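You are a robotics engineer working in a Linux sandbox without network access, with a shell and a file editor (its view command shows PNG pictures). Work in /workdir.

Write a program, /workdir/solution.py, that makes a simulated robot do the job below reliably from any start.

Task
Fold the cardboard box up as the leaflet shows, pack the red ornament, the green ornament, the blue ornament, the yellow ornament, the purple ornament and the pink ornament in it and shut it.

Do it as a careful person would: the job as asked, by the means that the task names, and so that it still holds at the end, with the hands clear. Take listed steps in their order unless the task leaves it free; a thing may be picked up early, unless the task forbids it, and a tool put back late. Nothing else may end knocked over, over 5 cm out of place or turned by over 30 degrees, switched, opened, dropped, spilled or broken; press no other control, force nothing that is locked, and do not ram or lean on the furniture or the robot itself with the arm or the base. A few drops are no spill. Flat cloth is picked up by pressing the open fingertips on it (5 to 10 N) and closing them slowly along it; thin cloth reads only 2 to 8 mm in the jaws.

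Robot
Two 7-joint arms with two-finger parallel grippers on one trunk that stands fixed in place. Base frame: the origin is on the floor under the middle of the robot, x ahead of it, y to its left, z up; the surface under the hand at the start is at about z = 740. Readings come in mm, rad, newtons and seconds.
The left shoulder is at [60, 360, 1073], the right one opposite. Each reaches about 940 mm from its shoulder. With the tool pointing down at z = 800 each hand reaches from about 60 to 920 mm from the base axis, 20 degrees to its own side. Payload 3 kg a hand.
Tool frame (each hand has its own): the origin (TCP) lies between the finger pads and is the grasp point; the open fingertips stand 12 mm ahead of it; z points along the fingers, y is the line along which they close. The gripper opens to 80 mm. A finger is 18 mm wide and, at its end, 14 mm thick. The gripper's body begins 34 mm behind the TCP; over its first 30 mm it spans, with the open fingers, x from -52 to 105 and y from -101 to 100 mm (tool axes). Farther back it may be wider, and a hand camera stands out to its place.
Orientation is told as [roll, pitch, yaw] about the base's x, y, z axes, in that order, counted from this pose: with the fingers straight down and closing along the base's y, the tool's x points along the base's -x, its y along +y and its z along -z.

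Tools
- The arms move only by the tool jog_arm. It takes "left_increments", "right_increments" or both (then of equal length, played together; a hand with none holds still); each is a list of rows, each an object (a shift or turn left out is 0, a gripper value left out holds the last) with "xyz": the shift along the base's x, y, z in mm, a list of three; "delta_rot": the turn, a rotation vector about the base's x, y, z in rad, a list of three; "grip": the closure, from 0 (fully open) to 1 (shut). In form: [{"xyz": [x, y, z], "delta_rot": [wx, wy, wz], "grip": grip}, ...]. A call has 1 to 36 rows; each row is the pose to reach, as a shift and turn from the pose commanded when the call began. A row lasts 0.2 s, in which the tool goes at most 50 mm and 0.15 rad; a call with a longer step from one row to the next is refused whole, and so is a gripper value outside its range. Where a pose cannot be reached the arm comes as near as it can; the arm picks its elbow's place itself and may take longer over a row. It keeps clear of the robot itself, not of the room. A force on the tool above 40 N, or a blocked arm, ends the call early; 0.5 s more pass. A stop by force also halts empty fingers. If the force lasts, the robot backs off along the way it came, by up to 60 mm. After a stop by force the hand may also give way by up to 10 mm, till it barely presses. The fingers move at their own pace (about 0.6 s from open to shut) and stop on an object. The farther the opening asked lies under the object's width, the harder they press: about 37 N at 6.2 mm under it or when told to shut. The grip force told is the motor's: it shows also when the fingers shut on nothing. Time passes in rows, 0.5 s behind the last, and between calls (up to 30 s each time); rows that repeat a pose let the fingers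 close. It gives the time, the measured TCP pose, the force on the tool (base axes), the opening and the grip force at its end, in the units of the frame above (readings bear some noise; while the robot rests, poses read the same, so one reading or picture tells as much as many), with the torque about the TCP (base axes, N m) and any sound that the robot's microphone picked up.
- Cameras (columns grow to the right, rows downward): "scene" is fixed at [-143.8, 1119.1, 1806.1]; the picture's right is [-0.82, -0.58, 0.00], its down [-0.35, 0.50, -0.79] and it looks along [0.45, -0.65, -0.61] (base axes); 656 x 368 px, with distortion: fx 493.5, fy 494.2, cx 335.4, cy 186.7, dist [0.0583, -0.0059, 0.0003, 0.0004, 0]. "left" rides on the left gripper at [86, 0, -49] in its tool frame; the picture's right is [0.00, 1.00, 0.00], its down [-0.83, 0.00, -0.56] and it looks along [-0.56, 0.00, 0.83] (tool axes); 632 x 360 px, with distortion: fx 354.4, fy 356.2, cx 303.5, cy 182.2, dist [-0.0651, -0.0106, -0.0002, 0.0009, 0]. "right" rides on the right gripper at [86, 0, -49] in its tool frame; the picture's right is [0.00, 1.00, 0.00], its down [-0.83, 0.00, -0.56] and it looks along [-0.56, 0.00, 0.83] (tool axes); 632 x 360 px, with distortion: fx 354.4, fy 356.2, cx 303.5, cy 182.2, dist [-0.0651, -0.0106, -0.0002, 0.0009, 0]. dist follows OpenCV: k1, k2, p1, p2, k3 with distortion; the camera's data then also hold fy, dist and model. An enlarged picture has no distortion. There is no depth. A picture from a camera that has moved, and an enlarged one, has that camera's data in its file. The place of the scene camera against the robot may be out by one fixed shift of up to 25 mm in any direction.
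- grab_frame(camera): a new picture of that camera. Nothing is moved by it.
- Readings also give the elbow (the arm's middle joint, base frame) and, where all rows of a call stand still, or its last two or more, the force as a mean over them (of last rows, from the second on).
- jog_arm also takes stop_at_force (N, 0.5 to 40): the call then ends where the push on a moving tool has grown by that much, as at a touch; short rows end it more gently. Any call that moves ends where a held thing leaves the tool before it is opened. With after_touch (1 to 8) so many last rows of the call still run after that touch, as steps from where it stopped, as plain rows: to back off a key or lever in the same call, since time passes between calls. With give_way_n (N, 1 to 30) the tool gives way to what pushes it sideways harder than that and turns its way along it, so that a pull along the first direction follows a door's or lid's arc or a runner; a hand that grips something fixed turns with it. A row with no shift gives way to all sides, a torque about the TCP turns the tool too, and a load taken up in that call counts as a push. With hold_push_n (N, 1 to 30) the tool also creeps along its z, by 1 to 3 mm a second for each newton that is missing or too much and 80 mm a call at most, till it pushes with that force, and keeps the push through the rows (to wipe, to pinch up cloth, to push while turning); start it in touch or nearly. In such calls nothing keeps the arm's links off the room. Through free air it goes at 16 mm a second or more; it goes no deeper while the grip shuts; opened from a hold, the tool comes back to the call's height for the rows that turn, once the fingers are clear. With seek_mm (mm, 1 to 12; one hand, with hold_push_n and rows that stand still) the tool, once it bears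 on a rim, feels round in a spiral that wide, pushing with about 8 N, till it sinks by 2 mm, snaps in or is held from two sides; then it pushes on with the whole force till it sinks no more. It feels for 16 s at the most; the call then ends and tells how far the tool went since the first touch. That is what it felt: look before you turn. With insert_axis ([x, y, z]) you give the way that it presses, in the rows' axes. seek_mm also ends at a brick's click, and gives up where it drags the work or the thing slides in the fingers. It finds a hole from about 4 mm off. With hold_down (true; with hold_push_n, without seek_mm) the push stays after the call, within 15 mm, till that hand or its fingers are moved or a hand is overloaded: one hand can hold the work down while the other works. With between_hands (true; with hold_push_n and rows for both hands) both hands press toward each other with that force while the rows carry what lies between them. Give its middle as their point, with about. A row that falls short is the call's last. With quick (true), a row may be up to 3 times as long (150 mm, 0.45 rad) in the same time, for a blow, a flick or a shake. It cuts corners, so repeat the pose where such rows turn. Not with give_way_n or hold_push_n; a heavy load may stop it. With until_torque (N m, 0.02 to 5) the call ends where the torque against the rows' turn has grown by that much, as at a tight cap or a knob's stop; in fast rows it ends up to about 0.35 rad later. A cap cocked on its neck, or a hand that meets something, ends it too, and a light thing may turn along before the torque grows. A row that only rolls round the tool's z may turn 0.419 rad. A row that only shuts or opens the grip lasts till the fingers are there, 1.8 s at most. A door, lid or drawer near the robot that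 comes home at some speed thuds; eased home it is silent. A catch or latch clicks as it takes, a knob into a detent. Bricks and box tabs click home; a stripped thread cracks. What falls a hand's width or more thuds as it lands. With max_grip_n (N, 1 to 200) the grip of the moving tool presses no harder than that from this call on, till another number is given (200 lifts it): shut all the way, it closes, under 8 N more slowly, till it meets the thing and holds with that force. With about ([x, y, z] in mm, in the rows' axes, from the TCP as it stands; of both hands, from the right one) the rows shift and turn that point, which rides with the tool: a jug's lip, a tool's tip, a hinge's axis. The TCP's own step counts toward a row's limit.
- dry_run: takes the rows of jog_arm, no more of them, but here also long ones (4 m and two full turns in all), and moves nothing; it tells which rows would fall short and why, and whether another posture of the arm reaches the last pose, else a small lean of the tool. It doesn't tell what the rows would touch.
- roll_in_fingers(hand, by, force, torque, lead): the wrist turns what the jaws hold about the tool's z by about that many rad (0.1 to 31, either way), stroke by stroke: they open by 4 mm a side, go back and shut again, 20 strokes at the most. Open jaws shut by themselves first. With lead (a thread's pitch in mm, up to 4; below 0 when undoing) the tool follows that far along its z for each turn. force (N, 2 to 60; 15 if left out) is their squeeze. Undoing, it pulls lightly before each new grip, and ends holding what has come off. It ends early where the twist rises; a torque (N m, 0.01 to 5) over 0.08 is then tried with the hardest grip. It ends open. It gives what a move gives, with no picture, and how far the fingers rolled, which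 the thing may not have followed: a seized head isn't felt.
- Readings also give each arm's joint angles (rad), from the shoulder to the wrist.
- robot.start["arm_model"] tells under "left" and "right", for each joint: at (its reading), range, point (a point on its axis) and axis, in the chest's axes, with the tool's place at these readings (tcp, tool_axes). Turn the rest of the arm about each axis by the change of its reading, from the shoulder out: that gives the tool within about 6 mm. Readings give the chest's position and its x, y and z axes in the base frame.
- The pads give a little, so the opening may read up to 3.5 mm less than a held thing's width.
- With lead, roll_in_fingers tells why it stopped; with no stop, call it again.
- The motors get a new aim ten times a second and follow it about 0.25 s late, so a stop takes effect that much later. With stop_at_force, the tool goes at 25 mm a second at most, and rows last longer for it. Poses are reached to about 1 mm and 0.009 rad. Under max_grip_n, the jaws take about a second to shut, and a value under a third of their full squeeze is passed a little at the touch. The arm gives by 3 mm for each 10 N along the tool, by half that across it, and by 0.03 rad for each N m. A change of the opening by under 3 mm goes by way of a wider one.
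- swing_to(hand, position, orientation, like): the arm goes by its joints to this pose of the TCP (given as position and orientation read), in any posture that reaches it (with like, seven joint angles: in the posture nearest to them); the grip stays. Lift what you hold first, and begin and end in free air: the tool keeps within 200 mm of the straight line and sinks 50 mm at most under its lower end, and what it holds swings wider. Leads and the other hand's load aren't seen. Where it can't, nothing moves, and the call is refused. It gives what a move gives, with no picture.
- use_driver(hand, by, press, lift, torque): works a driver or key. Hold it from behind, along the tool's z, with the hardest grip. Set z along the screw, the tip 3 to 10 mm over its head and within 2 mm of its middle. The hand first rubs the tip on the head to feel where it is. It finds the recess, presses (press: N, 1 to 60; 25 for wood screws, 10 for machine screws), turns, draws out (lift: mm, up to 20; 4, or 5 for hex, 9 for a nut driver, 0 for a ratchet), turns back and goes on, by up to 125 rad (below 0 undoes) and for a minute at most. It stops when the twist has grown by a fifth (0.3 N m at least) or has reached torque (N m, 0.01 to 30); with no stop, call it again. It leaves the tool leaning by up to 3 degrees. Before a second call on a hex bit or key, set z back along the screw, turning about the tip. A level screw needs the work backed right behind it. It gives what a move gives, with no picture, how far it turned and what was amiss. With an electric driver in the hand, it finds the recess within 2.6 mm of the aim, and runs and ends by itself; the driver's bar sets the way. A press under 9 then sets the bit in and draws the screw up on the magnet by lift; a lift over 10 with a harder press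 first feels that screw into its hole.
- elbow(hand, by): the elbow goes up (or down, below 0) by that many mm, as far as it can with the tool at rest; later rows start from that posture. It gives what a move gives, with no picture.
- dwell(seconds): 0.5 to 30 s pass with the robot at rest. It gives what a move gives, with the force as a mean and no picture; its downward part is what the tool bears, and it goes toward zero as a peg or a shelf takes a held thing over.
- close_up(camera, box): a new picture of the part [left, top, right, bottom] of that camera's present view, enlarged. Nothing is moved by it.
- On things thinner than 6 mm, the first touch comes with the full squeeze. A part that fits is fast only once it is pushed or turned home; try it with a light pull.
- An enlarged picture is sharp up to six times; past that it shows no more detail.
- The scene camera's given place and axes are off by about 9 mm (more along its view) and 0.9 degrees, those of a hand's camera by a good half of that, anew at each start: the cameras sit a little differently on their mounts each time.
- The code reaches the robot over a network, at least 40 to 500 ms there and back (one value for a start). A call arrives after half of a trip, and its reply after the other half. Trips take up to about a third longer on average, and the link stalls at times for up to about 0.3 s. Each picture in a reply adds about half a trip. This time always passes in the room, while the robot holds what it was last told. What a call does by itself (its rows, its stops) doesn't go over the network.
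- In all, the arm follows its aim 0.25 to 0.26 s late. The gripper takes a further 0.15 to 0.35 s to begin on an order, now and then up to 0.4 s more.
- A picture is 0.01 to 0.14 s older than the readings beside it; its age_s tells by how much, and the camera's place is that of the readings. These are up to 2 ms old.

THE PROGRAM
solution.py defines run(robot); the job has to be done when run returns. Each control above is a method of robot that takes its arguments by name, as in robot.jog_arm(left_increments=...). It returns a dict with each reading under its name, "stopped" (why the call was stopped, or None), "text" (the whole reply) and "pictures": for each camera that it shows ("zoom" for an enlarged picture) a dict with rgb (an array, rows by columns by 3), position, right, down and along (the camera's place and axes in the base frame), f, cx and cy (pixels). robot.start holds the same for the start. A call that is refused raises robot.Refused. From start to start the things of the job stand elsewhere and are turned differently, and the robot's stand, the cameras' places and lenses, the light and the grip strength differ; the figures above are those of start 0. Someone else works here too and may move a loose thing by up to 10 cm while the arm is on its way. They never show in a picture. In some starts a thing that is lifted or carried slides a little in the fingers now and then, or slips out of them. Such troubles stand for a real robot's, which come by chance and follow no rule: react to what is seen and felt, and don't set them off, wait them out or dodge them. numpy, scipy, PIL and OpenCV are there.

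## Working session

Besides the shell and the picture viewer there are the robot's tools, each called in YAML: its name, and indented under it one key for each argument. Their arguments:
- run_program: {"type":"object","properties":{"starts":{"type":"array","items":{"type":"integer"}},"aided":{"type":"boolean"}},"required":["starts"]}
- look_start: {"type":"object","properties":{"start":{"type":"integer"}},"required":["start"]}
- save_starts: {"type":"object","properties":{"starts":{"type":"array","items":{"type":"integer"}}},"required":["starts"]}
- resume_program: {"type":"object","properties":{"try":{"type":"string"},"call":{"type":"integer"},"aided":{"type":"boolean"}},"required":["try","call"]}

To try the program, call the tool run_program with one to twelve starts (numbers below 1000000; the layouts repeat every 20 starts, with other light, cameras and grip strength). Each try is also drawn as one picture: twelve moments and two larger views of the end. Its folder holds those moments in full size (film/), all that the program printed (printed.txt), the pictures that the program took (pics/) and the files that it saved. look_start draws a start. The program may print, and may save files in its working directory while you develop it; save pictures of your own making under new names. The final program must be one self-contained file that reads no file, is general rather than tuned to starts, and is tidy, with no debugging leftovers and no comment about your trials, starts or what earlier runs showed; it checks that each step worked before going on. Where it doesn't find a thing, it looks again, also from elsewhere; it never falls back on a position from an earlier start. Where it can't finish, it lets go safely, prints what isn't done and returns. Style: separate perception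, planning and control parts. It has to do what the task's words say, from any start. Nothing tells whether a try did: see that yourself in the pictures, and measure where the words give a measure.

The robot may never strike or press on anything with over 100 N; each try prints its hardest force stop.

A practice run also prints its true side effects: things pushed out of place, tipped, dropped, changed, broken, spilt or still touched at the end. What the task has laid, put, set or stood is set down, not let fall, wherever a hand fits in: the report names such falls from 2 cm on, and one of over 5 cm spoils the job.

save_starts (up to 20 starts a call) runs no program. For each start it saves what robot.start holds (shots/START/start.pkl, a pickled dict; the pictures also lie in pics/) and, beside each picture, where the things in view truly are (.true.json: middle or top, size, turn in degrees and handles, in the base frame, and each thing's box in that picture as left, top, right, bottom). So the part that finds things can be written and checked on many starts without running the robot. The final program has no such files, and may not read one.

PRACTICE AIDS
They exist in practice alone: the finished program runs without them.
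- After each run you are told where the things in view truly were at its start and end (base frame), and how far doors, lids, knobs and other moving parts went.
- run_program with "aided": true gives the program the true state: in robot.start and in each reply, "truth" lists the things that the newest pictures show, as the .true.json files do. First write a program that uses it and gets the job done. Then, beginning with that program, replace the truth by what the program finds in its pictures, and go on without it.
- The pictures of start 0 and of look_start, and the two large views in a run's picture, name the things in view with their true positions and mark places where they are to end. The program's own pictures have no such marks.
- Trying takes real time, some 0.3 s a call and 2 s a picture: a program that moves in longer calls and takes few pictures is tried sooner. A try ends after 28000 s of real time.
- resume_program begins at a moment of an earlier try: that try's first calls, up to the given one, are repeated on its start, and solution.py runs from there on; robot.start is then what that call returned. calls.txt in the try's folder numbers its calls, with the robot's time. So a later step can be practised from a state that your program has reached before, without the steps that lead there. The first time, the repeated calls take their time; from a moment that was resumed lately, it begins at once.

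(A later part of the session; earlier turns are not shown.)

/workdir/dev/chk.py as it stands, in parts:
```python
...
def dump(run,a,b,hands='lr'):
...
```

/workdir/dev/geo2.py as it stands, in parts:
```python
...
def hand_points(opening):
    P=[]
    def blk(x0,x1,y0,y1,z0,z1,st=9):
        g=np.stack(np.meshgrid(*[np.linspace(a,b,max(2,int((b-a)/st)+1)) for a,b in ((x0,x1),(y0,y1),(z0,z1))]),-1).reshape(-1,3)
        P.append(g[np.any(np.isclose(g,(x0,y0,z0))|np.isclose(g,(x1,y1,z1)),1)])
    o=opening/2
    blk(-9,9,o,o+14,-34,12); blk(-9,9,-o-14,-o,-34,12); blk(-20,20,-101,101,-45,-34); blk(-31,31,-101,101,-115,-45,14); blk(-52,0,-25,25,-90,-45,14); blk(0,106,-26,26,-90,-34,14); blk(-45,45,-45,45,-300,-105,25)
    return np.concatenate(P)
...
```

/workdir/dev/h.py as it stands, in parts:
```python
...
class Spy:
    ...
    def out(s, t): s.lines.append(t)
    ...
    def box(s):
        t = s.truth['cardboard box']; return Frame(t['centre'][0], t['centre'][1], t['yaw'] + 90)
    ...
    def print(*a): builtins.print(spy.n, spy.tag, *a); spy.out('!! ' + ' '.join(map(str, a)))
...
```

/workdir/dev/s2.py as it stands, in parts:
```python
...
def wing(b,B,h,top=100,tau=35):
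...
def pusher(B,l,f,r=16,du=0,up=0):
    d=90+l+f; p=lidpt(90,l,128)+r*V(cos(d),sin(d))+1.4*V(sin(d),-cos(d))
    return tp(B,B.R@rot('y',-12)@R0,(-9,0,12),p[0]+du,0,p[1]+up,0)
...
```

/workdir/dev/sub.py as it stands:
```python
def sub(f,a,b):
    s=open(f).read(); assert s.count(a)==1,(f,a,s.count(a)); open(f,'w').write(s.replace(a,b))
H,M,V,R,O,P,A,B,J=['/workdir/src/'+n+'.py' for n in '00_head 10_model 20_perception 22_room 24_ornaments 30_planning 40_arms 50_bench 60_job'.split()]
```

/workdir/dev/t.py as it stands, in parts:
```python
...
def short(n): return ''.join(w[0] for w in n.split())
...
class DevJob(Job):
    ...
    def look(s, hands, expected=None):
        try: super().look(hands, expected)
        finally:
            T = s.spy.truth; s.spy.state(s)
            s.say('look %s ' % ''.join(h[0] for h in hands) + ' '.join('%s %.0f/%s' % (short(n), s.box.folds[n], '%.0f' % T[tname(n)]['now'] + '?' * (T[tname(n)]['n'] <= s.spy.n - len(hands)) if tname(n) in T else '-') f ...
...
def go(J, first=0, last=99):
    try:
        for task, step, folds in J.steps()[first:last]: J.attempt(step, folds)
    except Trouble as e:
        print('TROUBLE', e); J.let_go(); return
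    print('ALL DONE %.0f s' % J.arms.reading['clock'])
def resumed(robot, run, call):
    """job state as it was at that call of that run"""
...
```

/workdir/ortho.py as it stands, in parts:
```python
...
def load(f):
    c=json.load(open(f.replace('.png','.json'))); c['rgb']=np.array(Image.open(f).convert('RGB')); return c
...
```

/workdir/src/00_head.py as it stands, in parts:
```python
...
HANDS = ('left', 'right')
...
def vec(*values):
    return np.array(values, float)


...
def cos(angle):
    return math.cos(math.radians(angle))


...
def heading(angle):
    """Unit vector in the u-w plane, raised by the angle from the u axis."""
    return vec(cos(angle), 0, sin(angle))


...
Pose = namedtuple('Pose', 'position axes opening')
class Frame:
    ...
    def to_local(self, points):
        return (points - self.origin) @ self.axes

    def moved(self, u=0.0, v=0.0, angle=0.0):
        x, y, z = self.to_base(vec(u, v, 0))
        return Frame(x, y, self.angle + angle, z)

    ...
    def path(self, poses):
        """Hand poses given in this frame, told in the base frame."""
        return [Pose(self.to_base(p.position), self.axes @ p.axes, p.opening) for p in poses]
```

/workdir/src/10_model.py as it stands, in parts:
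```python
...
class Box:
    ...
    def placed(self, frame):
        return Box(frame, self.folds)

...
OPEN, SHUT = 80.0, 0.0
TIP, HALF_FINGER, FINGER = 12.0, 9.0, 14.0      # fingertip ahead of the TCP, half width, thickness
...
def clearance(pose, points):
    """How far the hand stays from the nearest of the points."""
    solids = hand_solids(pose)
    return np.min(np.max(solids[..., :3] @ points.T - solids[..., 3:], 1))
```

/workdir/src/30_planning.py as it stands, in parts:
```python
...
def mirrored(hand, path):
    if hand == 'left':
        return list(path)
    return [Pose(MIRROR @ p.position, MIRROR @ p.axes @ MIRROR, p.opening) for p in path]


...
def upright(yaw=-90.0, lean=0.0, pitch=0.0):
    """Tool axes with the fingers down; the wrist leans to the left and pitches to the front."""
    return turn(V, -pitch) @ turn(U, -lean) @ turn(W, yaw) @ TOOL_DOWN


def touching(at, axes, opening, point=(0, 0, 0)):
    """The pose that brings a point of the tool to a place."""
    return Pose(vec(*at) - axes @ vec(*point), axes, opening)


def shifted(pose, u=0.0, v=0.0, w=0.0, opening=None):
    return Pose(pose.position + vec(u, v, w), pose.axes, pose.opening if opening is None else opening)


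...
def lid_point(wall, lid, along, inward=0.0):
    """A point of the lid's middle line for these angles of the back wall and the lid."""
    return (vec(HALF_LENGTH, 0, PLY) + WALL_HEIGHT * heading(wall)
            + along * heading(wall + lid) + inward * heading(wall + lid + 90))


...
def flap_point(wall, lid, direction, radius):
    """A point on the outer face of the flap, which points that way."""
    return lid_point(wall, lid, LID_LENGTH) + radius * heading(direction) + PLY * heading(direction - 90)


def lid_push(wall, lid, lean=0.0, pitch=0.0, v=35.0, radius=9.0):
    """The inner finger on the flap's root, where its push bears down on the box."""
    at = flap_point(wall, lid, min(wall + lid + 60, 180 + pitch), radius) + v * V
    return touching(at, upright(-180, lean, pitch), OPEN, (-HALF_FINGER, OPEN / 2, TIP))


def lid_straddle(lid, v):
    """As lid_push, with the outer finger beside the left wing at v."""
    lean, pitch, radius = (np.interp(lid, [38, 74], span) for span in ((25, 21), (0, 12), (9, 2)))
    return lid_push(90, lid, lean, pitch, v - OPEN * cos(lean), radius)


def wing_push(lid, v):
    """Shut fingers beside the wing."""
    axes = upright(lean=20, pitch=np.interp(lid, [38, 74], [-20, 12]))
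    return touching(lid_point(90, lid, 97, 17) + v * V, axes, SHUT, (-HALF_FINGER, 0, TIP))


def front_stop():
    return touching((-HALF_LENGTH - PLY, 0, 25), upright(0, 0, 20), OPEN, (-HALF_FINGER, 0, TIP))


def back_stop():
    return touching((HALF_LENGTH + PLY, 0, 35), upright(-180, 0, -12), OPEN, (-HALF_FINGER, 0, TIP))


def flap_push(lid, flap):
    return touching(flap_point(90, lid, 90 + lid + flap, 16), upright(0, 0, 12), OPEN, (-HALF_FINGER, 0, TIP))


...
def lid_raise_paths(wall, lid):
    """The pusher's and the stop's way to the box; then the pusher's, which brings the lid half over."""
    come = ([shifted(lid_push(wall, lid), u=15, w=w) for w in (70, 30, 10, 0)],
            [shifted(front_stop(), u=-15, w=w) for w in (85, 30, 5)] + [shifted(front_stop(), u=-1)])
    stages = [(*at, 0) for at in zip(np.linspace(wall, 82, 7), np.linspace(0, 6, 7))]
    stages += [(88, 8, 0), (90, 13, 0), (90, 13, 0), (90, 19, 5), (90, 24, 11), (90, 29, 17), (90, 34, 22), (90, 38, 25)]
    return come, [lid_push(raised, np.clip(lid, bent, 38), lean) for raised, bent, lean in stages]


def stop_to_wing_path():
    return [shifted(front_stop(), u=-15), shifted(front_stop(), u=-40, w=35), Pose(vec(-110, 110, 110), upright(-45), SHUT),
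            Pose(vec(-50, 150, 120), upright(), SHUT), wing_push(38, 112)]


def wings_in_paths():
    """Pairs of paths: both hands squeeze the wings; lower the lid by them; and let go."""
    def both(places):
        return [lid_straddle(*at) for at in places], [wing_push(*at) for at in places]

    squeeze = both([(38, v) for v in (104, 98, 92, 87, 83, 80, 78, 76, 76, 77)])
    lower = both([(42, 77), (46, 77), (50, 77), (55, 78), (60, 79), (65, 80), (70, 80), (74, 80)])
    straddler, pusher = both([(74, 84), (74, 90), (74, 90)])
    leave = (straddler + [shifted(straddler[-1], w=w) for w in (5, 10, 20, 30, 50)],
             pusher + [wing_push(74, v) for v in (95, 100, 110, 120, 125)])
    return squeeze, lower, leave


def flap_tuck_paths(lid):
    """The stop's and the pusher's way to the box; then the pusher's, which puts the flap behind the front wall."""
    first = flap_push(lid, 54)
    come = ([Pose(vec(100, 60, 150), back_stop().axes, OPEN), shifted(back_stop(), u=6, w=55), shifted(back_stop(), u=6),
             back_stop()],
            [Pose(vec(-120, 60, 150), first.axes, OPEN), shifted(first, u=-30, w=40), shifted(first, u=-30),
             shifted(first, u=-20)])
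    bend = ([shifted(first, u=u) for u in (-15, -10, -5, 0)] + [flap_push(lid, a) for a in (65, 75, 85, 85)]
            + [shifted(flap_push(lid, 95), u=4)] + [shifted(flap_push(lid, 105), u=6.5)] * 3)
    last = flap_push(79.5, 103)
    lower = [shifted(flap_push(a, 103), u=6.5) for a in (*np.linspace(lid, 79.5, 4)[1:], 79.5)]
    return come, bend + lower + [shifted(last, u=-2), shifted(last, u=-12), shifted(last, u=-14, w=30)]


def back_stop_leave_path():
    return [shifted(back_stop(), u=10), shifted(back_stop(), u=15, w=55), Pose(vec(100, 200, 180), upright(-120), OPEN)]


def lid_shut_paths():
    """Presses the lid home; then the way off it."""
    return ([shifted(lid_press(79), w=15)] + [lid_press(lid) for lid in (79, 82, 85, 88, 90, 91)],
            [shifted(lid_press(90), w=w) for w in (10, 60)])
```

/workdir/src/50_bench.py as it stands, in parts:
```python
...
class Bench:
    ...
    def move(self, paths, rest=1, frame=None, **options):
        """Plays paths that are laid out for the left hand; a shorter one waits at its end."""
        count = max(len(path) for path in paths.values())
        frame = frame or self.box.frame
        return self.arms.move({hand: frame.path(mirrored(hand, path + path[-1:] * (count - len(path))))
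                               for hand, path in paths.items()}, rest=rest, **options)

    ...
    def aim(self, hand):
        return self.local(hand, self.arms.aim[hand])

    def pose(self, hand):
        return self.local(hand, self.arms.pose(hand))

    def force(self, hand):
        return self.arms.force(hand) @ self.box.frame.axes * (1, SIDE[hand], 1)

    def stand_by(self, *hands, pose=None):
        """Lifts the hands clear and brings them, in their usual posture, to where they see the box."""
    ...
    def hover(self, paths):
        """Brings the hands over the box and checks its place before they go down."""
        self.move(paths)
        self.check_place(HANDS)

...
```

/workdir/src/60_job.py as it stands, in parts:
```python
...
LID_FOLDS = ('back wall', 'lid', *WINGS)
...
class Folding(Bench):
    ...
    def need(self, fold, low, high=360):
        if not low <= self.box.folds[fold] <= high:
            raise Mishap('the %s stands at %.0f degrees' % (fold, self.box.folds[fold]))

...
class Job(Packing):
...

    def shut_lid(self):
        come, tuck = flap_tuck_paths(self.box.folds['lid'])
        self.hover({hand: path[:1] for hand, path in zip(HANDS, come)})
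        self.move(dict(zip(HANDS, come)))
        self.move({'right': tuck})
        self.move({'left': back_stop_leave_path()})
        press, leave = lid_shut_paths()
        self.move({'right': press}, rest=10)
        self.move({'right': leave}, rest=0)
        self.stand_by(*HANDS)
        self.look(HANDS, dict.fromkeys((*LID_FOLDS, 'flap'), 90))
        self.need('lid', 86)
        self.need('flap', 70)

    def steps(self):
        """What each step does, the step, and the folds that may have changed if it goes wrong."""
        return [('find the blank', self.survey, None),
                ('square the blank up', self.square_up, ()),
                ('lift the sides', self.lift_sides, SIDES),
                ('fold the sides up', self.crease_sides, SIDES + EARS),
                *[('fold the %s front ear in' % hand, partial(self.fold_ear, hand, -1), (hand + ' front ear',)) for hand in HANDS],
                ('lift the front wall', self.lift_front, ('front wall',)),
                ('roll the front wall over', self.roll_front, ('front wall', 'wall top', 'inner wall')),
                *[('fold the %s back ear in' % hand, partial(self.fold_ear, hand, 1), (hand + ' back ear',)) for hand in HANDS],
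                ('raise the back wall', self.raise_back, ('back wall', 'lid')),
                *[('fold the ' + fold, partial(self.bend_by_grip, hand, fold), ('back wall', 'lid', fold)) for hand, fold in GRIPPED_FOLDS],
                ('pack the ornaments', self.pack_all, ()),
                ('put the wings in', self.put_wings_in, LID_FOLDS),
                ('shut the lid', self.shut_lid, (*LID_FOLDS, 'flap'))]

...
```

```bash
cd /workdir; cut -c1-200 runs/072*/dev.txt
```

```text
== put_wings_in
  5  477s look lr bw 42/- l 2/0 lw 52/51 rw 52/51 found 0.97 err [ 0.5 -0. ] -0.2
  8  487s check found 0.74 err [3.1 0.9] -0.3
 19  511s look lr bw 90/- l 72/72 lw 87/88 rw 89/87 found 0.77 err [-0.4 -0. ] 0.3
== shut_lid
 22  522s check found 0.70 err [-0.5  1.2] 0.4
 32  542s look lr bw 90/91? l 86/87 lw 90/87 rw 90/87 f 31/27? found 0.86 err [-0.4 -0.2] -0.4
!! Try 1: the lid stands at 86 degrees.
 37  553s look lr bw 89/90 l 87/87 lw 99/87 rw 77/87 f 30/27? found 0.96 err [-0.6 -0.4] -0.3
 40  565s check found 0.68 err [-0.9  0.5] -0.4
 50  585s look lr bw 83/84? l 69/69 lw 90/86 rw 87/87 f 42/44 found 0.78 err [-0.9 -0.1] -0.1
!! Try 2: the lid stands at 69 degrees.
 55  597s look lr bw 82/84? l 70/69 lw 86/86 rw 86/87 f 42/44 found 0.82 err [-0.6  0. ] -0.1
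 58  608s check found 0.84 err [2.2 1. ] -0.0
 68  628s look lr bw 80/81? l 65/66 lw 86/86 rw 87/86 f 40/42 found 0.83 err [-0.6  0. ] 0.3
!! Try 3: the lid stands at 65 degrees.
 73  640s look lr bw 79/81? l 66/66 lw 84/86 rw 85/86 f 39/42 found 0.82 err [-0.5 -0. ] 0.3
 76  651s check found 0.71 err [2.5 1. ] 0.4
 86  671s look lr bw 79/81? l 64/65 lw 84/85 rw 89/86 f 35/41 found 0.88 err [-0.6 -0.8] -0.4
!! Try 4: the lid stands at 64 degrees.
 91  682s look lr bw 78/81? l 65/65 lw 87/85 rw 84/86 f 39/41 found 0.85 err [-0.5 -0.9] -0.4
 94  692s check found 0.68 err [2.5 0.4] -0.2
104  712s look lr bw 59/60? l 116/51 lw 83/51 rw 78/61 f -2/41 found 0.93 err [ 2.  -0.9] -0.6
!! Try 5: the flap stands at -2 degrees.
!! TROUBLE it went wrong 5 times
```

```bash
cd /workdir && cat > /tmp/a.py <<'E'
exec(open('/workdir/dev/chk.py').read())
dump('072_start3',9,29)
L=load('072_start3')
for n,tag,name,kw,d in L[9:30]:
    t=[t for t in d.get('truth') or [] if t['name']=='cardboard box']
    if t: print(n,t[0]['centre'],t[0]['yaw'],t[0]['tilt'],end='; ')
E
timeout 100 python3 /tmp/a.py; echo; tail -12 runs/059_start0/printed.txt | cut -c1-220;  tail -12 runs/058_start0/printed.txt | cut -c1-220
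```

```text
9 jog l6r6  | l [212.6  74.9 124.6] o79.6 F[0 0 0] | r [-79.7  -0.3  22. ] o79.8 F[0 1 0] fw89 wt81 iw98 rfe90 lfe90 lf54 llw51 
10 jog l16  | l [-10.9  71.  126.2] o79.7 F[-1  0  2] | r [-79.9   1.2  22. ] o79.8 F[0 0 0] fw89 wt81 iw98 llw51 lfe90 rfe90 lf56 l37 
11 jog r20  | l [-10.9  71.  125.9] o79.7 F[-2  1  3] | r [ -10.3 -121.1  102.6] o0.6 F[ 0 -1  0] rlw51 llw51 lf55 l37 rs90 ls91 rfe90 lfe90 
12 jog l11r11  | l [-13.5  47.6 126.6] o79.7 F[0 9 1] | r [-17.  -83.3 103. ] o0.3 F[ 0 -9 -2] rlw110 lf54 llw89 l37 rs90 rfe90 ls91 wt81 
13 jog l9r9  | l [-48.5  48.3  65.8] o79.6 F[-1  4  5] | r [-40.9 -84.7  46.8] o0.3 F[ 2 -3 -2] rlw104 rfe90 lf54 rs90 lfe90 wt81 llw88 iw98 
14 jog l9r9  | l [-49.3  48.4 113.8] o79.6 F[0 0 0] | r [ -38.6 -137.5   47.9] o0.2 F[-1  0  1] rlw87 lf54 rs90 rfe90 llw88 wt81 l72 lfe90 
15 jog l13r13  | l [ 19.  117.9 223.4] o79.6 F[ 0  0 -1] | r [  10.8 -131.4  222.4] o79.8 F[0 0 1] llw88 rlw87 l72 ls90 rs90 lf54 lbe95 rbe95 
16 swi   | l [ 18.9 118.  223.3] o79.6 F[-1  1  0] | r [  10.5 -131.4  222.2] o79.8 F[ 0 -1  0] llw88 rlw87 l72 ls90 rs90 lf54 lbe95 rbe95 
17 swi   | l [ 18.9 118.  223.1] o79.6 F[0 0 2] | r [   9.5 -131.3  222.8] o79.8 F[ 1 -1  1] llw88 rlw87 l72 ls90 rs90 lf54 lbe95 rbe95 
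20 jog l12r12  | l [ 96.   59.9 138.5] o79.6 F[-1 -1  0] | r [-117.   -61.1  138.7] o79.8 F[ 0  0 -1] lf54 lbe95 wt81 rfe90 l72 bw91 llw88 fw89 
23 jog l7r7  | l [78.6 -0.5 34.4] o79.6 F[0 0 0] | r [-95.5  -0.7  69. ] o79.8 F[0 0 1] bw91 lf54 wt81 fw89 iw98 rbe95 lbe95 l72 
24 jog r20  | l [79.5 -0.6 34.4] o79.6 F[0 0 0] | r [-80.7  -0.4  76.2] o79.8 F[0 0 0] bw91 lf58 wt81 fw89 iw98 rbe95 lbe95 l73 
25 jog l12  | l [100.2 199.5 167.9] o79.6 F[0 0 0] | r [-80.2  -0.2  75.7] o79.8 F[ 0  0 -1] lf58 wt81 fw89 iw98 rfe90 lfe90 l73 rlw87 
26 jog r17  | l [ 83.  200.1 168.4] o79.6 F[0 0 0] | r [-51.6  -0.8  48.6] o79.8 F[ 2 -6 13] wt81 lf12 iw98 fw89 l88 rfe90 lfe90 rlw87 
27 jog r3  | l [ 83.1 200.2 168.2] o79.6 F[0 0 1] | r [-55.5   0.3 103.1] o79.8 F[0 0 0] lf27 wt81 iw98 fw89 l87 rfe90 lfe90 rlw87 
28 jog l13r13  | l [  3.8 125.9 223.2] o79.6 F[0 1 0] | r [   3.5 -125.2  223.2] o79.8 F[ 0 -1  0] rlw87 llw87 rs90 ls90 l87 rbe95 lbe95 lfe90 
29 swi   | l [  2.8 125.5 223. ] o79.6 F[0 0 0] | r [   3.9 -125.5  223.3] o79.8 F[0 0 0] llw87 rlw87 ls90 rs90 l87 rbe95 lbe95 lfe90 
9 [500.0, 152.0, 741.0] -90.0 0; 10 [500.0, 152.0, 741.0] -89.0 0; 11 [500.0, 152.0, 741.0] -89.0 0; 12 [506.0, 148.0, 742.0] -86.0 0; 13 [505.0, 150.0, 742.0] -86.0 1; 14 [504.0, 158.0, 741.0] -88.0 0; 15 [504.0, 158.0, 741.0] -88.0 0; 16 [504.0, 158.0, 741.0] -88.0 0; 17 [504.0, 158.0, 741.0] -88.0 0; 18 [504.0, 158.0, 741.0] -88.0 0; 19 [504.0, 158.0, 741.0] -88.0 0; 20 [504.0, 158.0, 741.0] -88.0 0; 21 [504.0, 158.0, 741.0] -88.0 0; 22 [504.0, 158.0, 741.0] -88.0 0; 23 [504.0, 158.0, 741.0] -88.0 0; 24 [503.0, 158.0, 741.0] -88.0 0; 25 [503.0, 158.0, 741.0] -88.0 0; 26 [520.0, 158.0, 741.0] -88.0 0; 27 [520.0, 158.0, 741.0] -88.0 0; 28 [520.0, 158.0, 741.0] -88.0 0; 29 [520.0, 158.0, 741.0] -88.0 0; 
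85 l[84.2  0.5 44.7] F[ 2.1 -0.9 -0.2] r[-71.7  -0.4  74.3] F[-3.5  0.9  1.3] | bw:91 fw:89 iw:96 lbe:96 llw:87 ls:90 l:74 lf:69 rfe?90 rlw:87 rs:90 wt:82 | [3 0 1] -91 
105 l[86.   1.1 45. ] F[ 6.9 -1.1 -1.7] r[-63.2   0.3  72.3] F[-7.3 -0.3  1.1] | bw:90 fw:89 iw:96 lbe:96 llw:87 ls:90 l:74 lf:102 rfe?90 rlw:87 rs:90 wt:82 | [5 1 1] -91 
down l[85.8  1.  45.1] F[ 6.  -0.2 -0.9] r[-63.9  -0.1  56.6] F[-6.3 -0.3  1.4] | bw:91 fw:89 iw:96 lbe:96 llw:87 ls:90 l:80 lf:106 rfe?90 rlw:87 rs:90 wt:82 | [5 1 1] -91 
off l[83.7  0.6 44.2] F[ 0.1 -0.2  0.3] r[-80.4   0.6  87.1] F[-0.4 -0.3  0. ] | bw:91 fw:89 iw:96 lbe:96 llw:87 ls:90 l:80 lf:96 rfe?90 rlw:87 rs:90 wt:82 | [2 1 1] -91 
shut l[102.  200.5 177.5] F[ 0.3  0.2 -0.4] r[-40.   -0.4  54.9] F[-0.8  1.3  2. ] | bw:91 fw:89 iw:96 lbe:96 llw:87 ls:90 l:90 lf:91 rfe?90 rlw:87 rs:90 wt:82 | [0 2 1] -91 
clear l[102.1 200.4 177.4] F[ 0.5 -0.7  0.1] r[-41.8  -0.4 114.6] F[1.2 0.2 0.3] | bw:91 fw:89 iw:96 lbe:96 llw:87 ls:90 l:90 lf:90 rfe?90 rlw:87 rs:90 wt:82 | [0 2 1] -91 
 l[-39.9 190.3 200.1] F[0.1 0.3 0.6] r[ -39.5 -190.3  200.1] F[-0.1  1.  -0.3] | bw?91 fw:89 iw:96 lbe:96 llw:87 ls:90 l:90 lf:90 rfe?90 rlw:87 rs:90 wt:82 | [0 2 1] -91 
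 l[-39.6 190.5 200. ] F[ 0.1 -0.2 -0.6] r[ -39.5 -190.3  200. ] F[-0.3  1.   0.1] | bw?91 fw:89 iw:96 lbe:96 llw:87 ls:90 l:90 lf:90 rfe?90 rlw:87 rs:90 wt:82 | [0 2 1] -91 
85 l[84.2  0.5 44.7] F[ 2.1 -0.9 -0.2] r[-71.7  -0.4  74.3] F[-3.5  0.9  1.3] | bw:91 fw:89 iw:96 lbe:96 llw?87 ls?90 l:74 lf:69 rbe:99 rlw?87 rs?90 wt:82 | [3 0 1] -91 
105 l[85.8  1.  45.1] F[ 6.3 -1.2 -1.4] r[-64.6   0.1  72. ] F[-6.8 -0.3  1.1] | bw:91 fw:89 iw:96 lbe:96 llw?87 ls?90 l:74 lf:97 rbe:99 rlw?87 rs?90 wt:82 | [5 0 1] -91 
down l[85.6  0.9 45.1] F[ 6.  -0.3 -0.3] r[-66.2   0.   57.1] F[-5.7  0.5  1.4] | bw:91 fw:89 iw:96 lbe:96 llw?87 ls?90 l:80 lf:99 rbe:99 rlw?87 rs?90 wt:82 | [4 0 1] -91 
off l[83.7  0.4 44.3] F[0.1 0.  0. ] r[-80.5   0.5  87.3] F[ 0.3  0.1 -0.6] | bw:91 fw:89 iw:96 lbe:96 llw?87 ls?90 l:81 lf:96 rbe:99 rlw?87 rs?90 wt:82 | [2 0 1] -91 
  # 8 right hand out of reach, approached as far as the arm can: row 1 (row 1: the arm would meet the other arm; short by 39.0 mm and 0.0 rad)
ABORT reach
```

```bash
cd /workdir && sed -n '300,306p;322,332p' runs/072_start3/calls.txt | cut -c1-150; wc -l runs/072_start3/calls.txt; python3 - <<'E'
exec(open('/workdir/dev/off.py').read())
for lid in (72,):
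    come,tuck=flap_tuck_paths(lid)
    for p in tuck: print(np.round(p.position+p.axes@vec(-9,0,12),1)[[0,2]])
for l in (72,74,76,78,80,82):
    print(l,np.round(lid_point(90,l,128),1)[[0,2]],[np.round(lid_point(90,l,128)+30.6*heading(90+l+f),1)[[0,2]].tolist() for f in (54,90,100,110)])
E
```

```text
300 470.4 s jog_arm
301 471.3 s swing_to
302 471.3 s grab_frame
303 471.4 s grab_frame
304 471.6 s grab_frame
305 473.8 s jog_arm
306 475.4 s swing_to
322 511.4 s grab_frame
323 511.5 s grab_frame
324 521.9 s jog_arm
325 522.0 s grab_frame
326 522.1 s grab_frame
327 524.2 s jog_arm
328 528.8 s jog_arm
329 531.8 s jog_arm
330 535.8 s jog_arm
331 536.9 s jog_arm
332 540.1 s jog_arm
411 runs/072_start3/calls.txt
[-81.5  71.7]
[-76.5  71.7]
[-71.5  71.7]
[-66.5  71.7]
[-64.7  69.2]
[-62.6  67.3]
[-60.3  65.8]
[-60.3  65.8]
[-53.7  64.7]
[-48.5  64. ]
[-48.5  64. ]
[-48.5  64. ]
[-49.9  58.7]
[-50.6  53.2]
[-51.1  47.7]
[-51.1  47.7]
[-59.6  47.7]
[-69.6  47.7]
[-71.6  77.7]
72 [-52.7  80. ] [[-77.5, 62.0], [-62.2, 50.9], [-57.0, 49.7], [-51.7, 49.4]]
74 [-54.   75.7] [[-78.2, 56.8], [-62.5, 46.3], [-57.2, 45.2], [-51.9, 45.2]]
76 [-55.2  71.4] [[-78.6, 51.7], [-62.6, 41.7], [-57.3, 40.8], [-52.0, 40.9]]
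78 [-56.2  67. ] [[-78.9, 46.5], [-62.6, 37.1], [-57.3, 36.4], [-51.9, 36.7]]
80 [-57.1  62.6] [[-79.1, 41.4], [-62.4, 32.5], [-57.1, 32.0], [-51.7, 32.5]]
82 [-57.8  58.2] [[-79.0, 36.2], [-62.0, 27.9], [-56.7, 27.6], [-51.4, 28.3]]
```

```bash
cd /workdir && cat >> dev/t.py <<'E'
def tell(J, what=''):
    B = J.spy.box(); o = ''
    for h in HANDS:
        p = J.arms.pose(h); o += ' | %s %s F%s' % (h[0], B.to_local(p.position + TIP * p.axes[:, 2]), np.round(J.arms.force(h) @ B.axes).astype(int))
    T = ' '.join(short(k[14:]) + '%.0f' % t['now'] for k, t in sorted(J.spy.truth.items()) if 'now' in t and t['n'] == J.spy.n and abs(t['now']) > .6)
    J.spy.out('%d %s%s %s box %s' % (J.spy.n, what, o, T, J.box.frame.to_local(vec(*J.spy.truth['cardboard box']['centre']))))
E
cat > dev/d4.py <<'E'
def main(robot):
    J = resumed(robot, '072_start3', 22)
    come, tuck = flap_tuck_paths(J.box.folds['lid'])
    J.arms.aim['left'] = J.box.frame.path([come[0][-1]])[0]; J.arms.aim['right'] = J.box.frame.path(mirrored('right', [come[1][-1]]))[0]
    for a, b in ((0, 4), (4, 8), (8, 12), (12, 13), (13, 14), (14, 16), (16, 17), (17, 18), (18, 19)):
        J.move({'right': tuck[a:b]}, rest=0); tell(J, str(b))
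E
./mk2 dev/t.py dev/d4.py
```

```text
(no output)
```

resume_program:
  try: "072_start3"
  call: 327
  aided: true

```text
start 3: the program ran to its end; ended at 533 s after 9 calls; force stops 0; side effects: ornament box back is still touched; ornament box flap is still touched; ornament does not stay where it was left; ornament does not stay where it was left; ornament does not stay where it was left; ornament does not stay where it was left; picture: runs/073_start3/film.png
truly, at the start (base frame, mm): cardboard box middle [524.0, 150.0, 741.0], turned -96.0 degrees; red ornament middle [423.0, -48.0, 754.0], turned -90.0 degrees; cardboard box inside top [525.0, 150.0, 743.0], turned -96.0 degrees; green ornament middle [423.0, -124.0, 754.0], turned -73.0 degrees; blue ornament middle [499.0, -48.0, 754.0], turned -56.0 degrees; yellow ornament middle [499.0, -124.0, 754.0], turned -39.0 degrees; purple ornament middle [575.0, -48.0, 754.0], turned -22.0 degrees; pink ornament middle [575.0, -124.0, 754.0], turned -5.0 degrees; blue t-shirt middle [477.0, -310.0, 766.0]; grey tray middle [468.0, -310.0, 760.0], turned 90.0 degrees; drying board middle [499.0, -86.0, 743.0], turned -90.0 degrees; folded red t-shirt middle [713.0, -272.0, 770.0], turned -89.0 degrees; folded red t-shirt middle [707.0, -268.0, 750.0], turned -91.0 degrees; cardboard box left side middle [536.0, 256.0, 741.0], turned to 0.0 degrees (shut 90.0, open 0.0); cardboard box left back ear middle [623.0, 245.0, 741.0], turned to 0.0 degrees (shut 90.0, open 0.0); cardboard box back wall middle [612.0, 140.0, 741.0], turned to 0.0 degrees (shut 90.0, open 0.0)
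truly, at the end (base frame, mm): cardboard box middle [499.0, 158.0, 752.0], turned -88.0 degrees; red ornament middle [501.0, 150.0, 761.0], turned -152.0 degrees; cardboard box inside top [501.0, 158.0, 753.0], turned -88.0 degrees; green ornament middle [539.0, 179.0, 755.0], turned -85.0 degrees; blue ornament middle [540.0, 122.0, 756.0], turned -133.0 degrees; yellow ornament middle [503.0, 215.0, 761.0], turned 8.0 degrees; purple ornament middle [468.0, 185.0, 766.0], turned -70.0 degrees; pink ornament middle [492.0, 102.0, 763.0], turned 19.0 degrees; cardboard box lid flap middle [445.0, 156.0, 828.0], turned to 58.6 degrees (shut 90.0, open 0.0); cardboard box back wall middle [570.0, 161.0, 761.0], turned to 90.5 degrees (shut 90.0, open 0.0); cardboard box wall top middle [440.0, 155.0, 801.0], turned to 80.9 degrees (shut 90.0, open 0.0); cardboard box front wall middle [434.0, 155.0, 782.0], turned to 89.3 degrees (shut 90.0, open 0.0); cardboard box inner wall middle [441.0, 155.0, 782.0], turned to 98.0 degrees (shut 90.0, open 0.0); cardboard box right back ear middle [567.0, 96.0, 761.0], turned to 95.3 degrees (shut 90.0, open 0.0); cardboard box left back ear middle [562.0, 225.0, 761.0], turned to 95.1 degrees (shut 90.0, open 0.0); cardboard box lid middle [515.0, 158.0, 808.0], turned to 72.0 degrees (shut 90.0, open 0.0)
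truly, parts that move: cardboard box left side turns from 90 (shut) to 0 (open) degrees: 0 at the start, 0 to 91.2 on the way, 90.5 at the end; cardboard box left back ear turns from 90 (shut) to 0 (open) degrees: 0 at the start, 0 to 95.2 on the way, 95.1 at the end; cardboard box back wall turns from 90 (shut) to 0 (open) degrees: 0 at the start, 0 to 90.8 on the way, 90.5 at the end; cardboard box wall top turns from 90 (shut) to 0 (open) degrees: 80.7 at the start, 80.7 to 80.9 on the way, 80.9 at the end; cardboard box right side turns from 90 (shut) to 0 (open) degrees: 90.2 at the start, 90.1 to 90.2 on the way, 90.1 at the end; cardboard box inner wall turns from 90 (shut) to 0 (open) degrees: 98.1 at the start, 98 to 98.1 on the way, 98 at the end; cardboard box right lid wing turns from 90 (shut) to 0 (open) degrees: 50.7 at the start, 50.7 to 109.5 on the way, 87.3 at the end; cardboard box right back ear turns from 90 (shut) to 0 (open) degrees: 95.3 at the start, 95.3 to 95.3 on the way, 95.3 at the end
```

```bash
cd /workdir; cut -c1-200 runs/073*/dev.txt
```

```text
1 4 | l [78.4 -0.4 34.4] F[0 0 0] | r [-76.1  -0.   69.5] F[0 0 0] bw91 fw89 iw98 lbe95 l72 lf54 rbe95 wt81 box [0.4 0.  1. ]
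2 8 | l [78.8 -1.4 34.5] F[2 0 1] | r [-71.1  -0.5  64.6] F[-4  0  2] bw91 fw89 iw98 lbe95 l72 lf76 rbe95 wt81 box [0.4 1.  1. ]
3 12 | l [78.6 -1.1 34.9] F[ 7  0 -2] | r [-62.1  -1.   61.7] F[-6  0  0] bw91 fw89 iw98 lbe95 l72 lf114 rbe95 wt81 box [2.4 0.9 1. ]
4 13 | l [80.3 -0.3 34.6] F[2 0 0] | r [-59.3  -1.   56.5] F[-3  0  1] bw91 fw89 iw98 lbe95 l72 lf112 rbe95 wt81 box [-0.6  0.   5. ]
5 14 | l [79.3 -0.2 34.6] F[ 3 -1  1] | r [-61.   -1.   50.6] F[-3  1  0] bw91 fw89 iw98 lbe95 l72 lf112 rbe95 wt81 box [0.4 0.  2. ]
6 16 | l [79.2 -0.2 34.6] F[3 0 0] | r [-60.5  -1.3  45.8] F[-3  0 -1] bw91 fw89 iw98 l72 lf112 rbe95 rfe90 wt81 box [0.4 0.  2. ]
7 17 | l [78.9 -0.3 34.5] F[2 1 0] | r [-69.7  -0.8  45.7] F[-2  0  0] bw91 fw89 iw98 lbe95 lf95 rbe95 rfe90 wt81 box [0.4 0.  1. ]
8 18 | l [78.7 -0.6 34.3] F[ 1  0 -1] | r [-79.6  -0.9  45.9] F[ 0 -1  0] bw91 fw89 iw98 lbe95 lf74 rbe95 rfe90 wt81 box [0.4 0.  1. ]
9 19 | l [83.8 -0.6 34.3] F[ 0 -1  1] | r [-75.8  -1.8  76.8] F[0 1 0] bw90 fw89 iw98 lbe95 l72 lf59 rbe95 wt81 box [-4.6  0.2 12. ]
```

```bash
cd /workdir && python3 - <<'E'
exec(open('/workdir/dev/sub.py').read())
sub(P,'''def flap_push(lid, flap):
    return touching(flap_point(90, lid, 90 + lid + flap, 16), upright(0, 0, 12), OPEN, (-HALF_FINGER, 0, TIP))
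''','''def flap_push(lid, flap, opening=30.0):
    """The front finger's pad on the flap, and the rear finger's tip just over the lid."""
    at = flap_point(90, lid, 90 + lid + flap, 16) + 10 * V
    return touching(at, upright(pitch=lid - 52), opening, (0, -opening / 2, TIP))
''')
s=open(P).read(); a=s.index('def flap_tuck_paths'); b=s.index('def back_stop_leave_path')
s=s[:a]+'''def flap_tuck_paths(lid):
    """The stop's and the pusher's way to the box; then the pusher's, which puts the flap behind the front wall."""
    first = flap_push(lid, 54)
    come = ([Pose(vec(100, 60, 150), back_stop().axes, OPEN), shifted(back_stop(), u=6, w=55), shifted(back_stop(), u=6),
             back_stop()],
            [Pose(vec(-120, 60, 150), first.axes, first.opening), shifted(first, u=-18, w=40), shifted(first, u=-16, w=12),
             shifted(first, u=-10, w=3)])
    bend = ([shifted(first, u=-5, w=1), first] + [flap_push(lid, a) for a in (65, 75, 85, 85)]
            + [shifted(flap_push(lid, 95), u=3)] + [shifted(flap_push(lid, 103), u=5)] * 3)
    last = flap_push(80.5, 103)
    lower = [shifted(flap_push(a, 103), u=5) for a in (*np.linspace(lid, 80.5, 5)[1:], 80.5)]
    return come, bend + lower + [shifted(last, u=-2), shifted(last, u=-10, w=3), shifted(last, u=-14, w=30)]


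'''+s[b:]
open(P,'w').write(s)
E
cat > /tmp/a.py <<'E'
exec(open('/workdir/dev/geo2.py').read())
come,tuck=flap_tuck_paths(72)
l=come[0][-1]
for p in come[1]+tuck:
    r=mirrored('right',[p])[0]; o=p.opening/2
    pts=hand_points(r.opening)@r.axes.T+r.position
    print(np.round(p.position+p.axes@vec(0,-o,12),1)[[0,2]],np.round(p.position+p.axes@vec(0,o,12),1)[[0,2]],round(clearance(l,pts)),np.round((l.position-215*l.axes[:,2])-(r.position-215*r.axes[:,2])))
for lid in (72,76,80.5): print(lid,[np.round(lid_point(90,lid,s,-1.4),1)[[0,2]].tolist() for s in (128,100)])
E
timeout 100 python3 /tmp/a.py
cat > dev/d4.py <<'E'
def main(robot):
    J = resumed(robot, '072_start3', 19)
    come, tuck = flap_tuck_paths(J.box.folds['lid'])
    J.move(dict(zip(HANDS, come))); tell(J)
    for a, b in ((0, 2), (2, 6), (6, 10), (10, 12), (12, 15), (15, 16), (16, 18)):
        J.move({'right': tuck[a:b]}, rest=0); tell(J, str(b))
    J.move({'left': back_stop_leave_path()})
    press, leave = lid_shut_paths()
    J.move({'right': press}, rest=10); tell(J)
    J.move({'right': leave}, rest=0); tell(J)
    J.stand_by(*HANDS)
    J.look(HANDS, dict.fromkeys((*LID_FOLDS, 'flap'), 90))
E
./mk2 dev/t.py dev/d4.py
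```

```text
[-130.   133.6] [-101.8  143.9] 95 [320.  60. -97.]
[-84.5 111.7] [-56.3 121.9] 45 [274.  10. -75.]
[-82.5  83.7] [-54.3  93.9] 38 [272.  10. -47.]
[-76.5  74.7] [-48.3  84.9] 30 [266.  10. -38.]
[-71.5  72.7] [-43.3  82.9] 25 [261.  10. -36.]
[-66.5  71.7] [-38.3  81.9] 20 [256.  10. -35.]
[-64.7  69.2] [-36.5  79.5] 17 [255.  10. -32.]
[-62.6  67.3] [-34.4  77.6] 15 [253.  10. -31.]
[-60.3  65.8] [-32.1  76. ] 14 [250.  10. -29.]
[-60.3  65.8] [-32.1  76. ] 14 [250.  10. -29.]
[-54.7  64.7] [-26.5  74.9] 12 [245.  10. -28.]
[-50.5  64.1] [-22.3  74.4] 7 [240.  10. -27.]
[-50.5  64.1] [-22.3  74.4] 7 [240.  10. -27.]
[-50.5  64.1] [-22.3  74.4] 7 [240.  10. -27.]
[-51.3  59.5] [-23.5  70.8] 11 [249.  10. -20.]
[-51.9  54.8] [-24.6  67.2] 14 [258.  10. -13.]
[-52.4  50.2] [-25.5  63.5] 18 [266.  10.  -5.]
[-52.7  45.5] [-26.3  59.8] 21 [274.  10.   3.]
[-52.7  45.5] [-26.3  59.8] 21 [274.  10.   3.]
[-59.7  45.5] [-33.3  59.8] 23 [281.  10.   3.]
[-67.7  48.5] [-41.3  62.8] 32 [289.  10.   0.]
[-71.7  75.5] [-45.3  89.8] 41 [293.  10. -27.]
72 [[-52.3, 81.3], [-25.7, 72.6]]
76 [[-54.9, 72.7], [-27.7, 66.0]]
80.5 [[-57.0, 62.9], [-29.4, 58.3]]
```

```bash
cd /workdir && python3 - <<'E'
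exec(open('/workdir/dev/sub.py').read())
sub(P,"upright(pitch=lid - 52)","upright(pitch=20)")
sub(P,"upright(-180, 0, -12)","upright(-180, 0, -18)")
E
timeout 100 python3 /tmp/a.py | sed -n '12p;18p'; ./mk2 dev/t.py dev/d4.py
```

```text
[-50.5  64.1] [-22.3  74.4] 18 [263.  10. -34.]
[-52.7  45.5] [-24.5  55.7] 14 [265.  10. -16.]
```

resume_program:
  try: "072_start3"
  call: 323
  aided: true

```text
start 3: the program ran to its end; ended at 540 s after 16 calls; force stops 0; side effects: none; picture: runs/074_start3/film.png
truly, at the start (base frame, mm): cardboard box middle [524.0, 150.0, 741.0], turned -96.0 degrees; red ornament middle [423.0, -48.0, 754.0], turned -90.0 degrees; cardboard box inside top [525.0, 150.0, 743.0], turned -96.0 degrees; green ornament middle [423.0, -124.0, 754.0], turned -73.0 degrees; blue ornament middle [499.0, -48.0, 754.0], turned -56.0 degrees; yellow ornament middle [499.0, -124.0, 754.0], turned -39.0 degrees; purple ornament middle [575.0, -48.0, 754.0], turned -22.0 degrees; pink ornament middle [575.0, -124.0, 754.0], turned -5.0 degrees; blue t-shirt middle [477.0, -310.0, 766.0]; grey tray middle [468.0, -310.0, 760.0], turned 90.0 degrees; drying board middle [499.0, -86.0, 743.0], turned -90.0 degrees; folded red t-shirt middle [713.0, -272.0, 770.0], turned -89.0 degrees; folded red t-shirt middle [707.0, -268.0, 750.0], turned -91.0 degrees; cardboard box left side middle [536.0, 256.0, 741.0], turned to 0.0 degrees (shut 90.0, open 0.0); cardboard box left back ear middle [623.0, 245.0, 741.0], turned to 0.0 degrees (shut 90.0, open 0.0); cardboard box back wall middle [612.0, 140.0, 741.0], turned to 0.0 degrees (shut 90.0, open 0.0)
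truly, at the end (base frame, mm): cardboard box inside top [502.0, 157.0, 743.0], turned -88.0 degrees; cardboard box left lid wing middle [499.0, 239.0, 765.0], turned to 87.1 degrees (shut 90.0, open 0.0); cardboard box right lid wing middle [506.0, 74.0, 765.0], turned to 87.2 degrees (shut 90.0, open 0.0); cardboard box left side middle [497.0, 243.0, 761.0], turned to 90.0 degrees (shut 90.0, open 0.0); cardboard box right side middle [504.0, 70.0, 761.0], turned to 90.1 degrees (shut 90.0, open 0.0); cardboard box lid middle [505.0, 157.0, 780.0], turned to 90.2 degrees (shut 90.0, open 0.0); cardboard box wall top middle [434.0, 154.0, 781.0], turned to 80.9 degrees (shut 90.0, open 0.0); cardboard box back wall middle [569.0, 159.0, 761.0], turned to 90.6 degrees (shut 90.0, open 0.0); green t-shirt middle [501.0, 434.0, 766.0]; cardboard box lid flap middle [441.0, 154.0, 764.0], turned to 90.1 degrees (shut 90.0, open 0.0); cardboard box inner wall middle [438.0, 154.0, 762.0], turned to 97.9 degrees (shut 90.0, open 0.0); drying board middle [499.0, -86.0, 743.0], turned -90.0 degrees; cardboard box front wall middle [431.0, 154.0, 761.0], turned to 89.3 degrees (shut 90.0, open 0.0); cream tray middle [510.0, 435.0, 760.0], turned -90.0 degrees; box leaflet middle [889.0, 76.0, 873.0], turned -90.0 degrees; folded red t-shirt middle [707.0, -268.0, 750.0], turned -91.0 degrees
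truly, parts that move: cardboard box left side turns from 90 (shut) to 0 (open) degrees: 0 at the start, 0 to 91.2 on the way, 90 at the end; cardboard box left back ear turns from 90 (shut) to 0 (open) degrees: 0 at the start, 0 to 95.2 on the way, 95.1 at the end; cardboard box back wall turns from 90 (shut) to 0 (open) degrees: 0 at the start, 0 to 90.8 on the way, 90.6 at the end; cardboard box wall top turns from 90 (shut) to 0 (open) degrees: 80.7 at the start, 80.7 to 80.9 on the way, 80.9 at the end; cardboard box right side turns from 90 (shut) to 0 (open) degrees: 90.2 at the start, 90.1 to 90.2 on the way, 90.1 at the end; cardboard box inner wall turns from 90 (shut) to 0 (open) degrees: 98.1 at the start, 97.9 to 98.1 on the way, 97.9 at the end; cardboard box right lid wing turns from 90 (shut) to 0 (open) degrees: 50.7 at the start, 50.7 to 109.5 on the way, 87.2 at the end; cardboard box right back ear turns from 90 (shut) to 0 (open) degrees: 95.3 at the start, 95.2 to 95.3 on the way, 95.2 at the end
```

```bash
cd /workdir; cut -c1-200 runs/074*/dev.txt
```

```text
1  | l [78.5  0.6 31.8] F[0 0 0] | r [-62.8 -11.7  79. ] F[1 0 0] bw91 fw89 iw98 lbe95 l72 lf54 rbe95 wt81 box [0.4 0.  1. ]
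2 2 | l [78.3  0.5 31.9] F[ 0 -1  0] | r [-53.5 -10.8  75.5] F[ 0 -1  0] bw91 fw89 iw98 lbe95 l72 lf54 rbe95 wt81 box [0.4 0.  1. ]
3 6 | l [78.8  0.6 32. ] F[2 0 0] | r [-47.3 -10.2  71.1] F[-3  1  3] bw91 fw89 iw98 lbe95 l72 lf80 rbe95 wt81 box [0.4 0.  1. ]
4 10 | l [79.2 -1.4 32.1] F[6 0 0] | r [-41.3 -10.3  68.8] F[-7  0  0] bw91 fw89 iw98 lbe95 l72 lf104 rbe95 wt81 box [1.4 1.  2. ]
5 12 | l [79.2 -1.4 32.1] F[6 1 0] | r [-41.2 -10.3  61.4] F[-6  0  4] bw90 fw89 iw98 lbe95 l76 lf108 rbe95 wt81 box [1.4 1.  1. ]
6 15 | l [79.6 -1.4 32.1] F[ 7  1 -1] | r [-42.2 -10.4  53.2] F[-8 -1  4] bw90 fw89 iw98 lbe95 l80 lf105 rbe95 wt81 box [1.4 1.  1. ]
7 16 | l [79.   0.4 31.6] F[0 0 0] | r [-44.6 -11.3  52.3] F[1 0 3] bw91 fw89 iw98 lbe95 l80 lf99 rbe95 wt81 box [-0.6  0.   1. ]
8 18 | l [81.9  1.5 31.8] F[0 0 0] | r [-55.1 -10.5  79.6] F[ 0  0 -1] bw91 fw89 iw98 lbe95 l80 lf96 rbe95 wt81 box [-2.7 -0.9  1. ]
10  | l [101.4 200.1 168.1] F[-1  0  0] | r [-34.2  -0.   42.7] F[0 0 0] fw89 iw98 llw87 ls90 l90 lf90 rlw87 wt81 box [-3.7 -0.8  1. ]
11  | l [101.5 200.2 168. ] F[ 1 -1 -1] | r [-34.5  -0.9 104.6] F[0 0 0] fw89 iw98 llw87 l90 lf90 rlw87 rs90 wt81 box [-3.7 -0.8  1. ]
 16  540s look lr bw 91/91? l 88/90 lw 75/87 rw 76/87 f 82/90? found 0.98 err [-0.3 -0.7] 0.1
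```

```bash
cd /workdir && python3 - <<'E'
exec(open('/workdir/dev/sub.py').read())
s=open(P).read(); a=s.index('def lid_straddle'); b=s.index('def front_stop')
s=s[:a]+'''def lid_straddle(lid, v):
    """As lid_push, with the outer finger beside the left wing at v.  It sinks with the wing that it swings in."""
    lean, pitch, radius = (np.interp(lid, [38, 74], span) for span in ((26, 21), (0, 12), (9, 2)))
    lean -= np.interp(v, [80, 100], [0, 7])
    return lid_push(90, lid, lean, pitch, v - OPEN * cos(lean), radius)


def wing_push(lid, v):
    """Shut fingers beside the wing."""
    axes = upright(lean=20, pitch=np.interp(lid, [38, 74], [-20, 12]))
    return touching(lid_point(90, lid, 97, np.interp(v, [80, 100], [17, 12])) + v * V, axes, SHUT, (-HALF_FINGER, 0, TIP))


'''+s[b:]
open(P,'w').write(s)
sub(P,"(90, 19, 5), (90, 24, 11), (90, 29, 17), (90, 34, 22), (90, 38, 25)]","(90, 19, 4), (90, 24, 8), (90, 29, 12), (90, 34, 16), (90, 38, 19)]")
sub(P,"straddler, pusher = both([(74, 84), (74, 90), (74, 90)])","straddler, pusher = ([shifted(path[-1], v=v) for v in (4, 10, 10)] for path in lower)")
sub(P,"pusher + [wing_push(74, v) for v in (95, 100, 110, 120, 125)])","pusher + [shifted(pusher[-1], v=v) for v in (5, 10, 20, 30, 35)])")
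sub(J,'''    def shut_lid(self):
        come,''','''    def tuck_flap(self):
        come,''')
sub(J,'''        self.move({'left': back_stop_leave_path()})
        press, leave = lid_shut_paths()
        self.move({'right': press}, rest=10)
''','''        self.move({'left': back_stop_leave_path()}, rest=0)
        self.stand_by(*HANDS)
        self.look(HANDS, {'lid': 80, 'flap': 96})
        self.need('lid', 77)
        self.need('flap', 78)

    def shut_lid(self):
        press, leave = lid_shut_paths()
        self.hover({'right': [shifted(press[0], w=50)]})
        self.move({'right': press}, rest=10)
''')
sub(J,'''        self.need('lid', 86)
        self.need('flap', 70)''','''        self.need('lid', 85)
        self.need('flap', 60)''')
sub(J,"                ('shut the lid',","                ('tuck the flap in', self.tuck_flap, ('lid', 'flap')),\n                ('shut the lid',")
E
cat > dev/d4.py <<'E'
def main(robot):
    J = resumed(robot, '072_start3', 8)
    come, over = lid_raise_paths(J.box.folds['back wall'], J.box.folds['lid'])
    J.move(dict(zip(HANDS, come)))
    J.move({'left': over}); tell(J)
    J.move({'right': stop_to_wing_path()})
    squeeze, lower, leave = (dict(zip(HANDS, paths)) for paths in wings_in_paths())
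    for a, b in ((0, 4), (4, 6), (6, 8), (8, 10)): J.move({h: p[a:b] for h, p in squeeze.items()}); tell(J, 'sq')
    for a, b in ((0, 2), (2, 4), (4, 8)): J.move({h: p[a:b] for h, p in lower.items()}, stop_at_force=15); tell(J, 'lo')
    J.move(leave); tell(J)
    J.stand_by(*HANDS)
    J.box = J.box.placed(J.box.frame.moved(u=5))
    J.look(HANDS, dict(zip(LID_FOLDS, (90, 73, 88, 88))))
    go(J, 16)
E
./mk2 dev/t.py dev/d4.py
```

```text
(no output)
```

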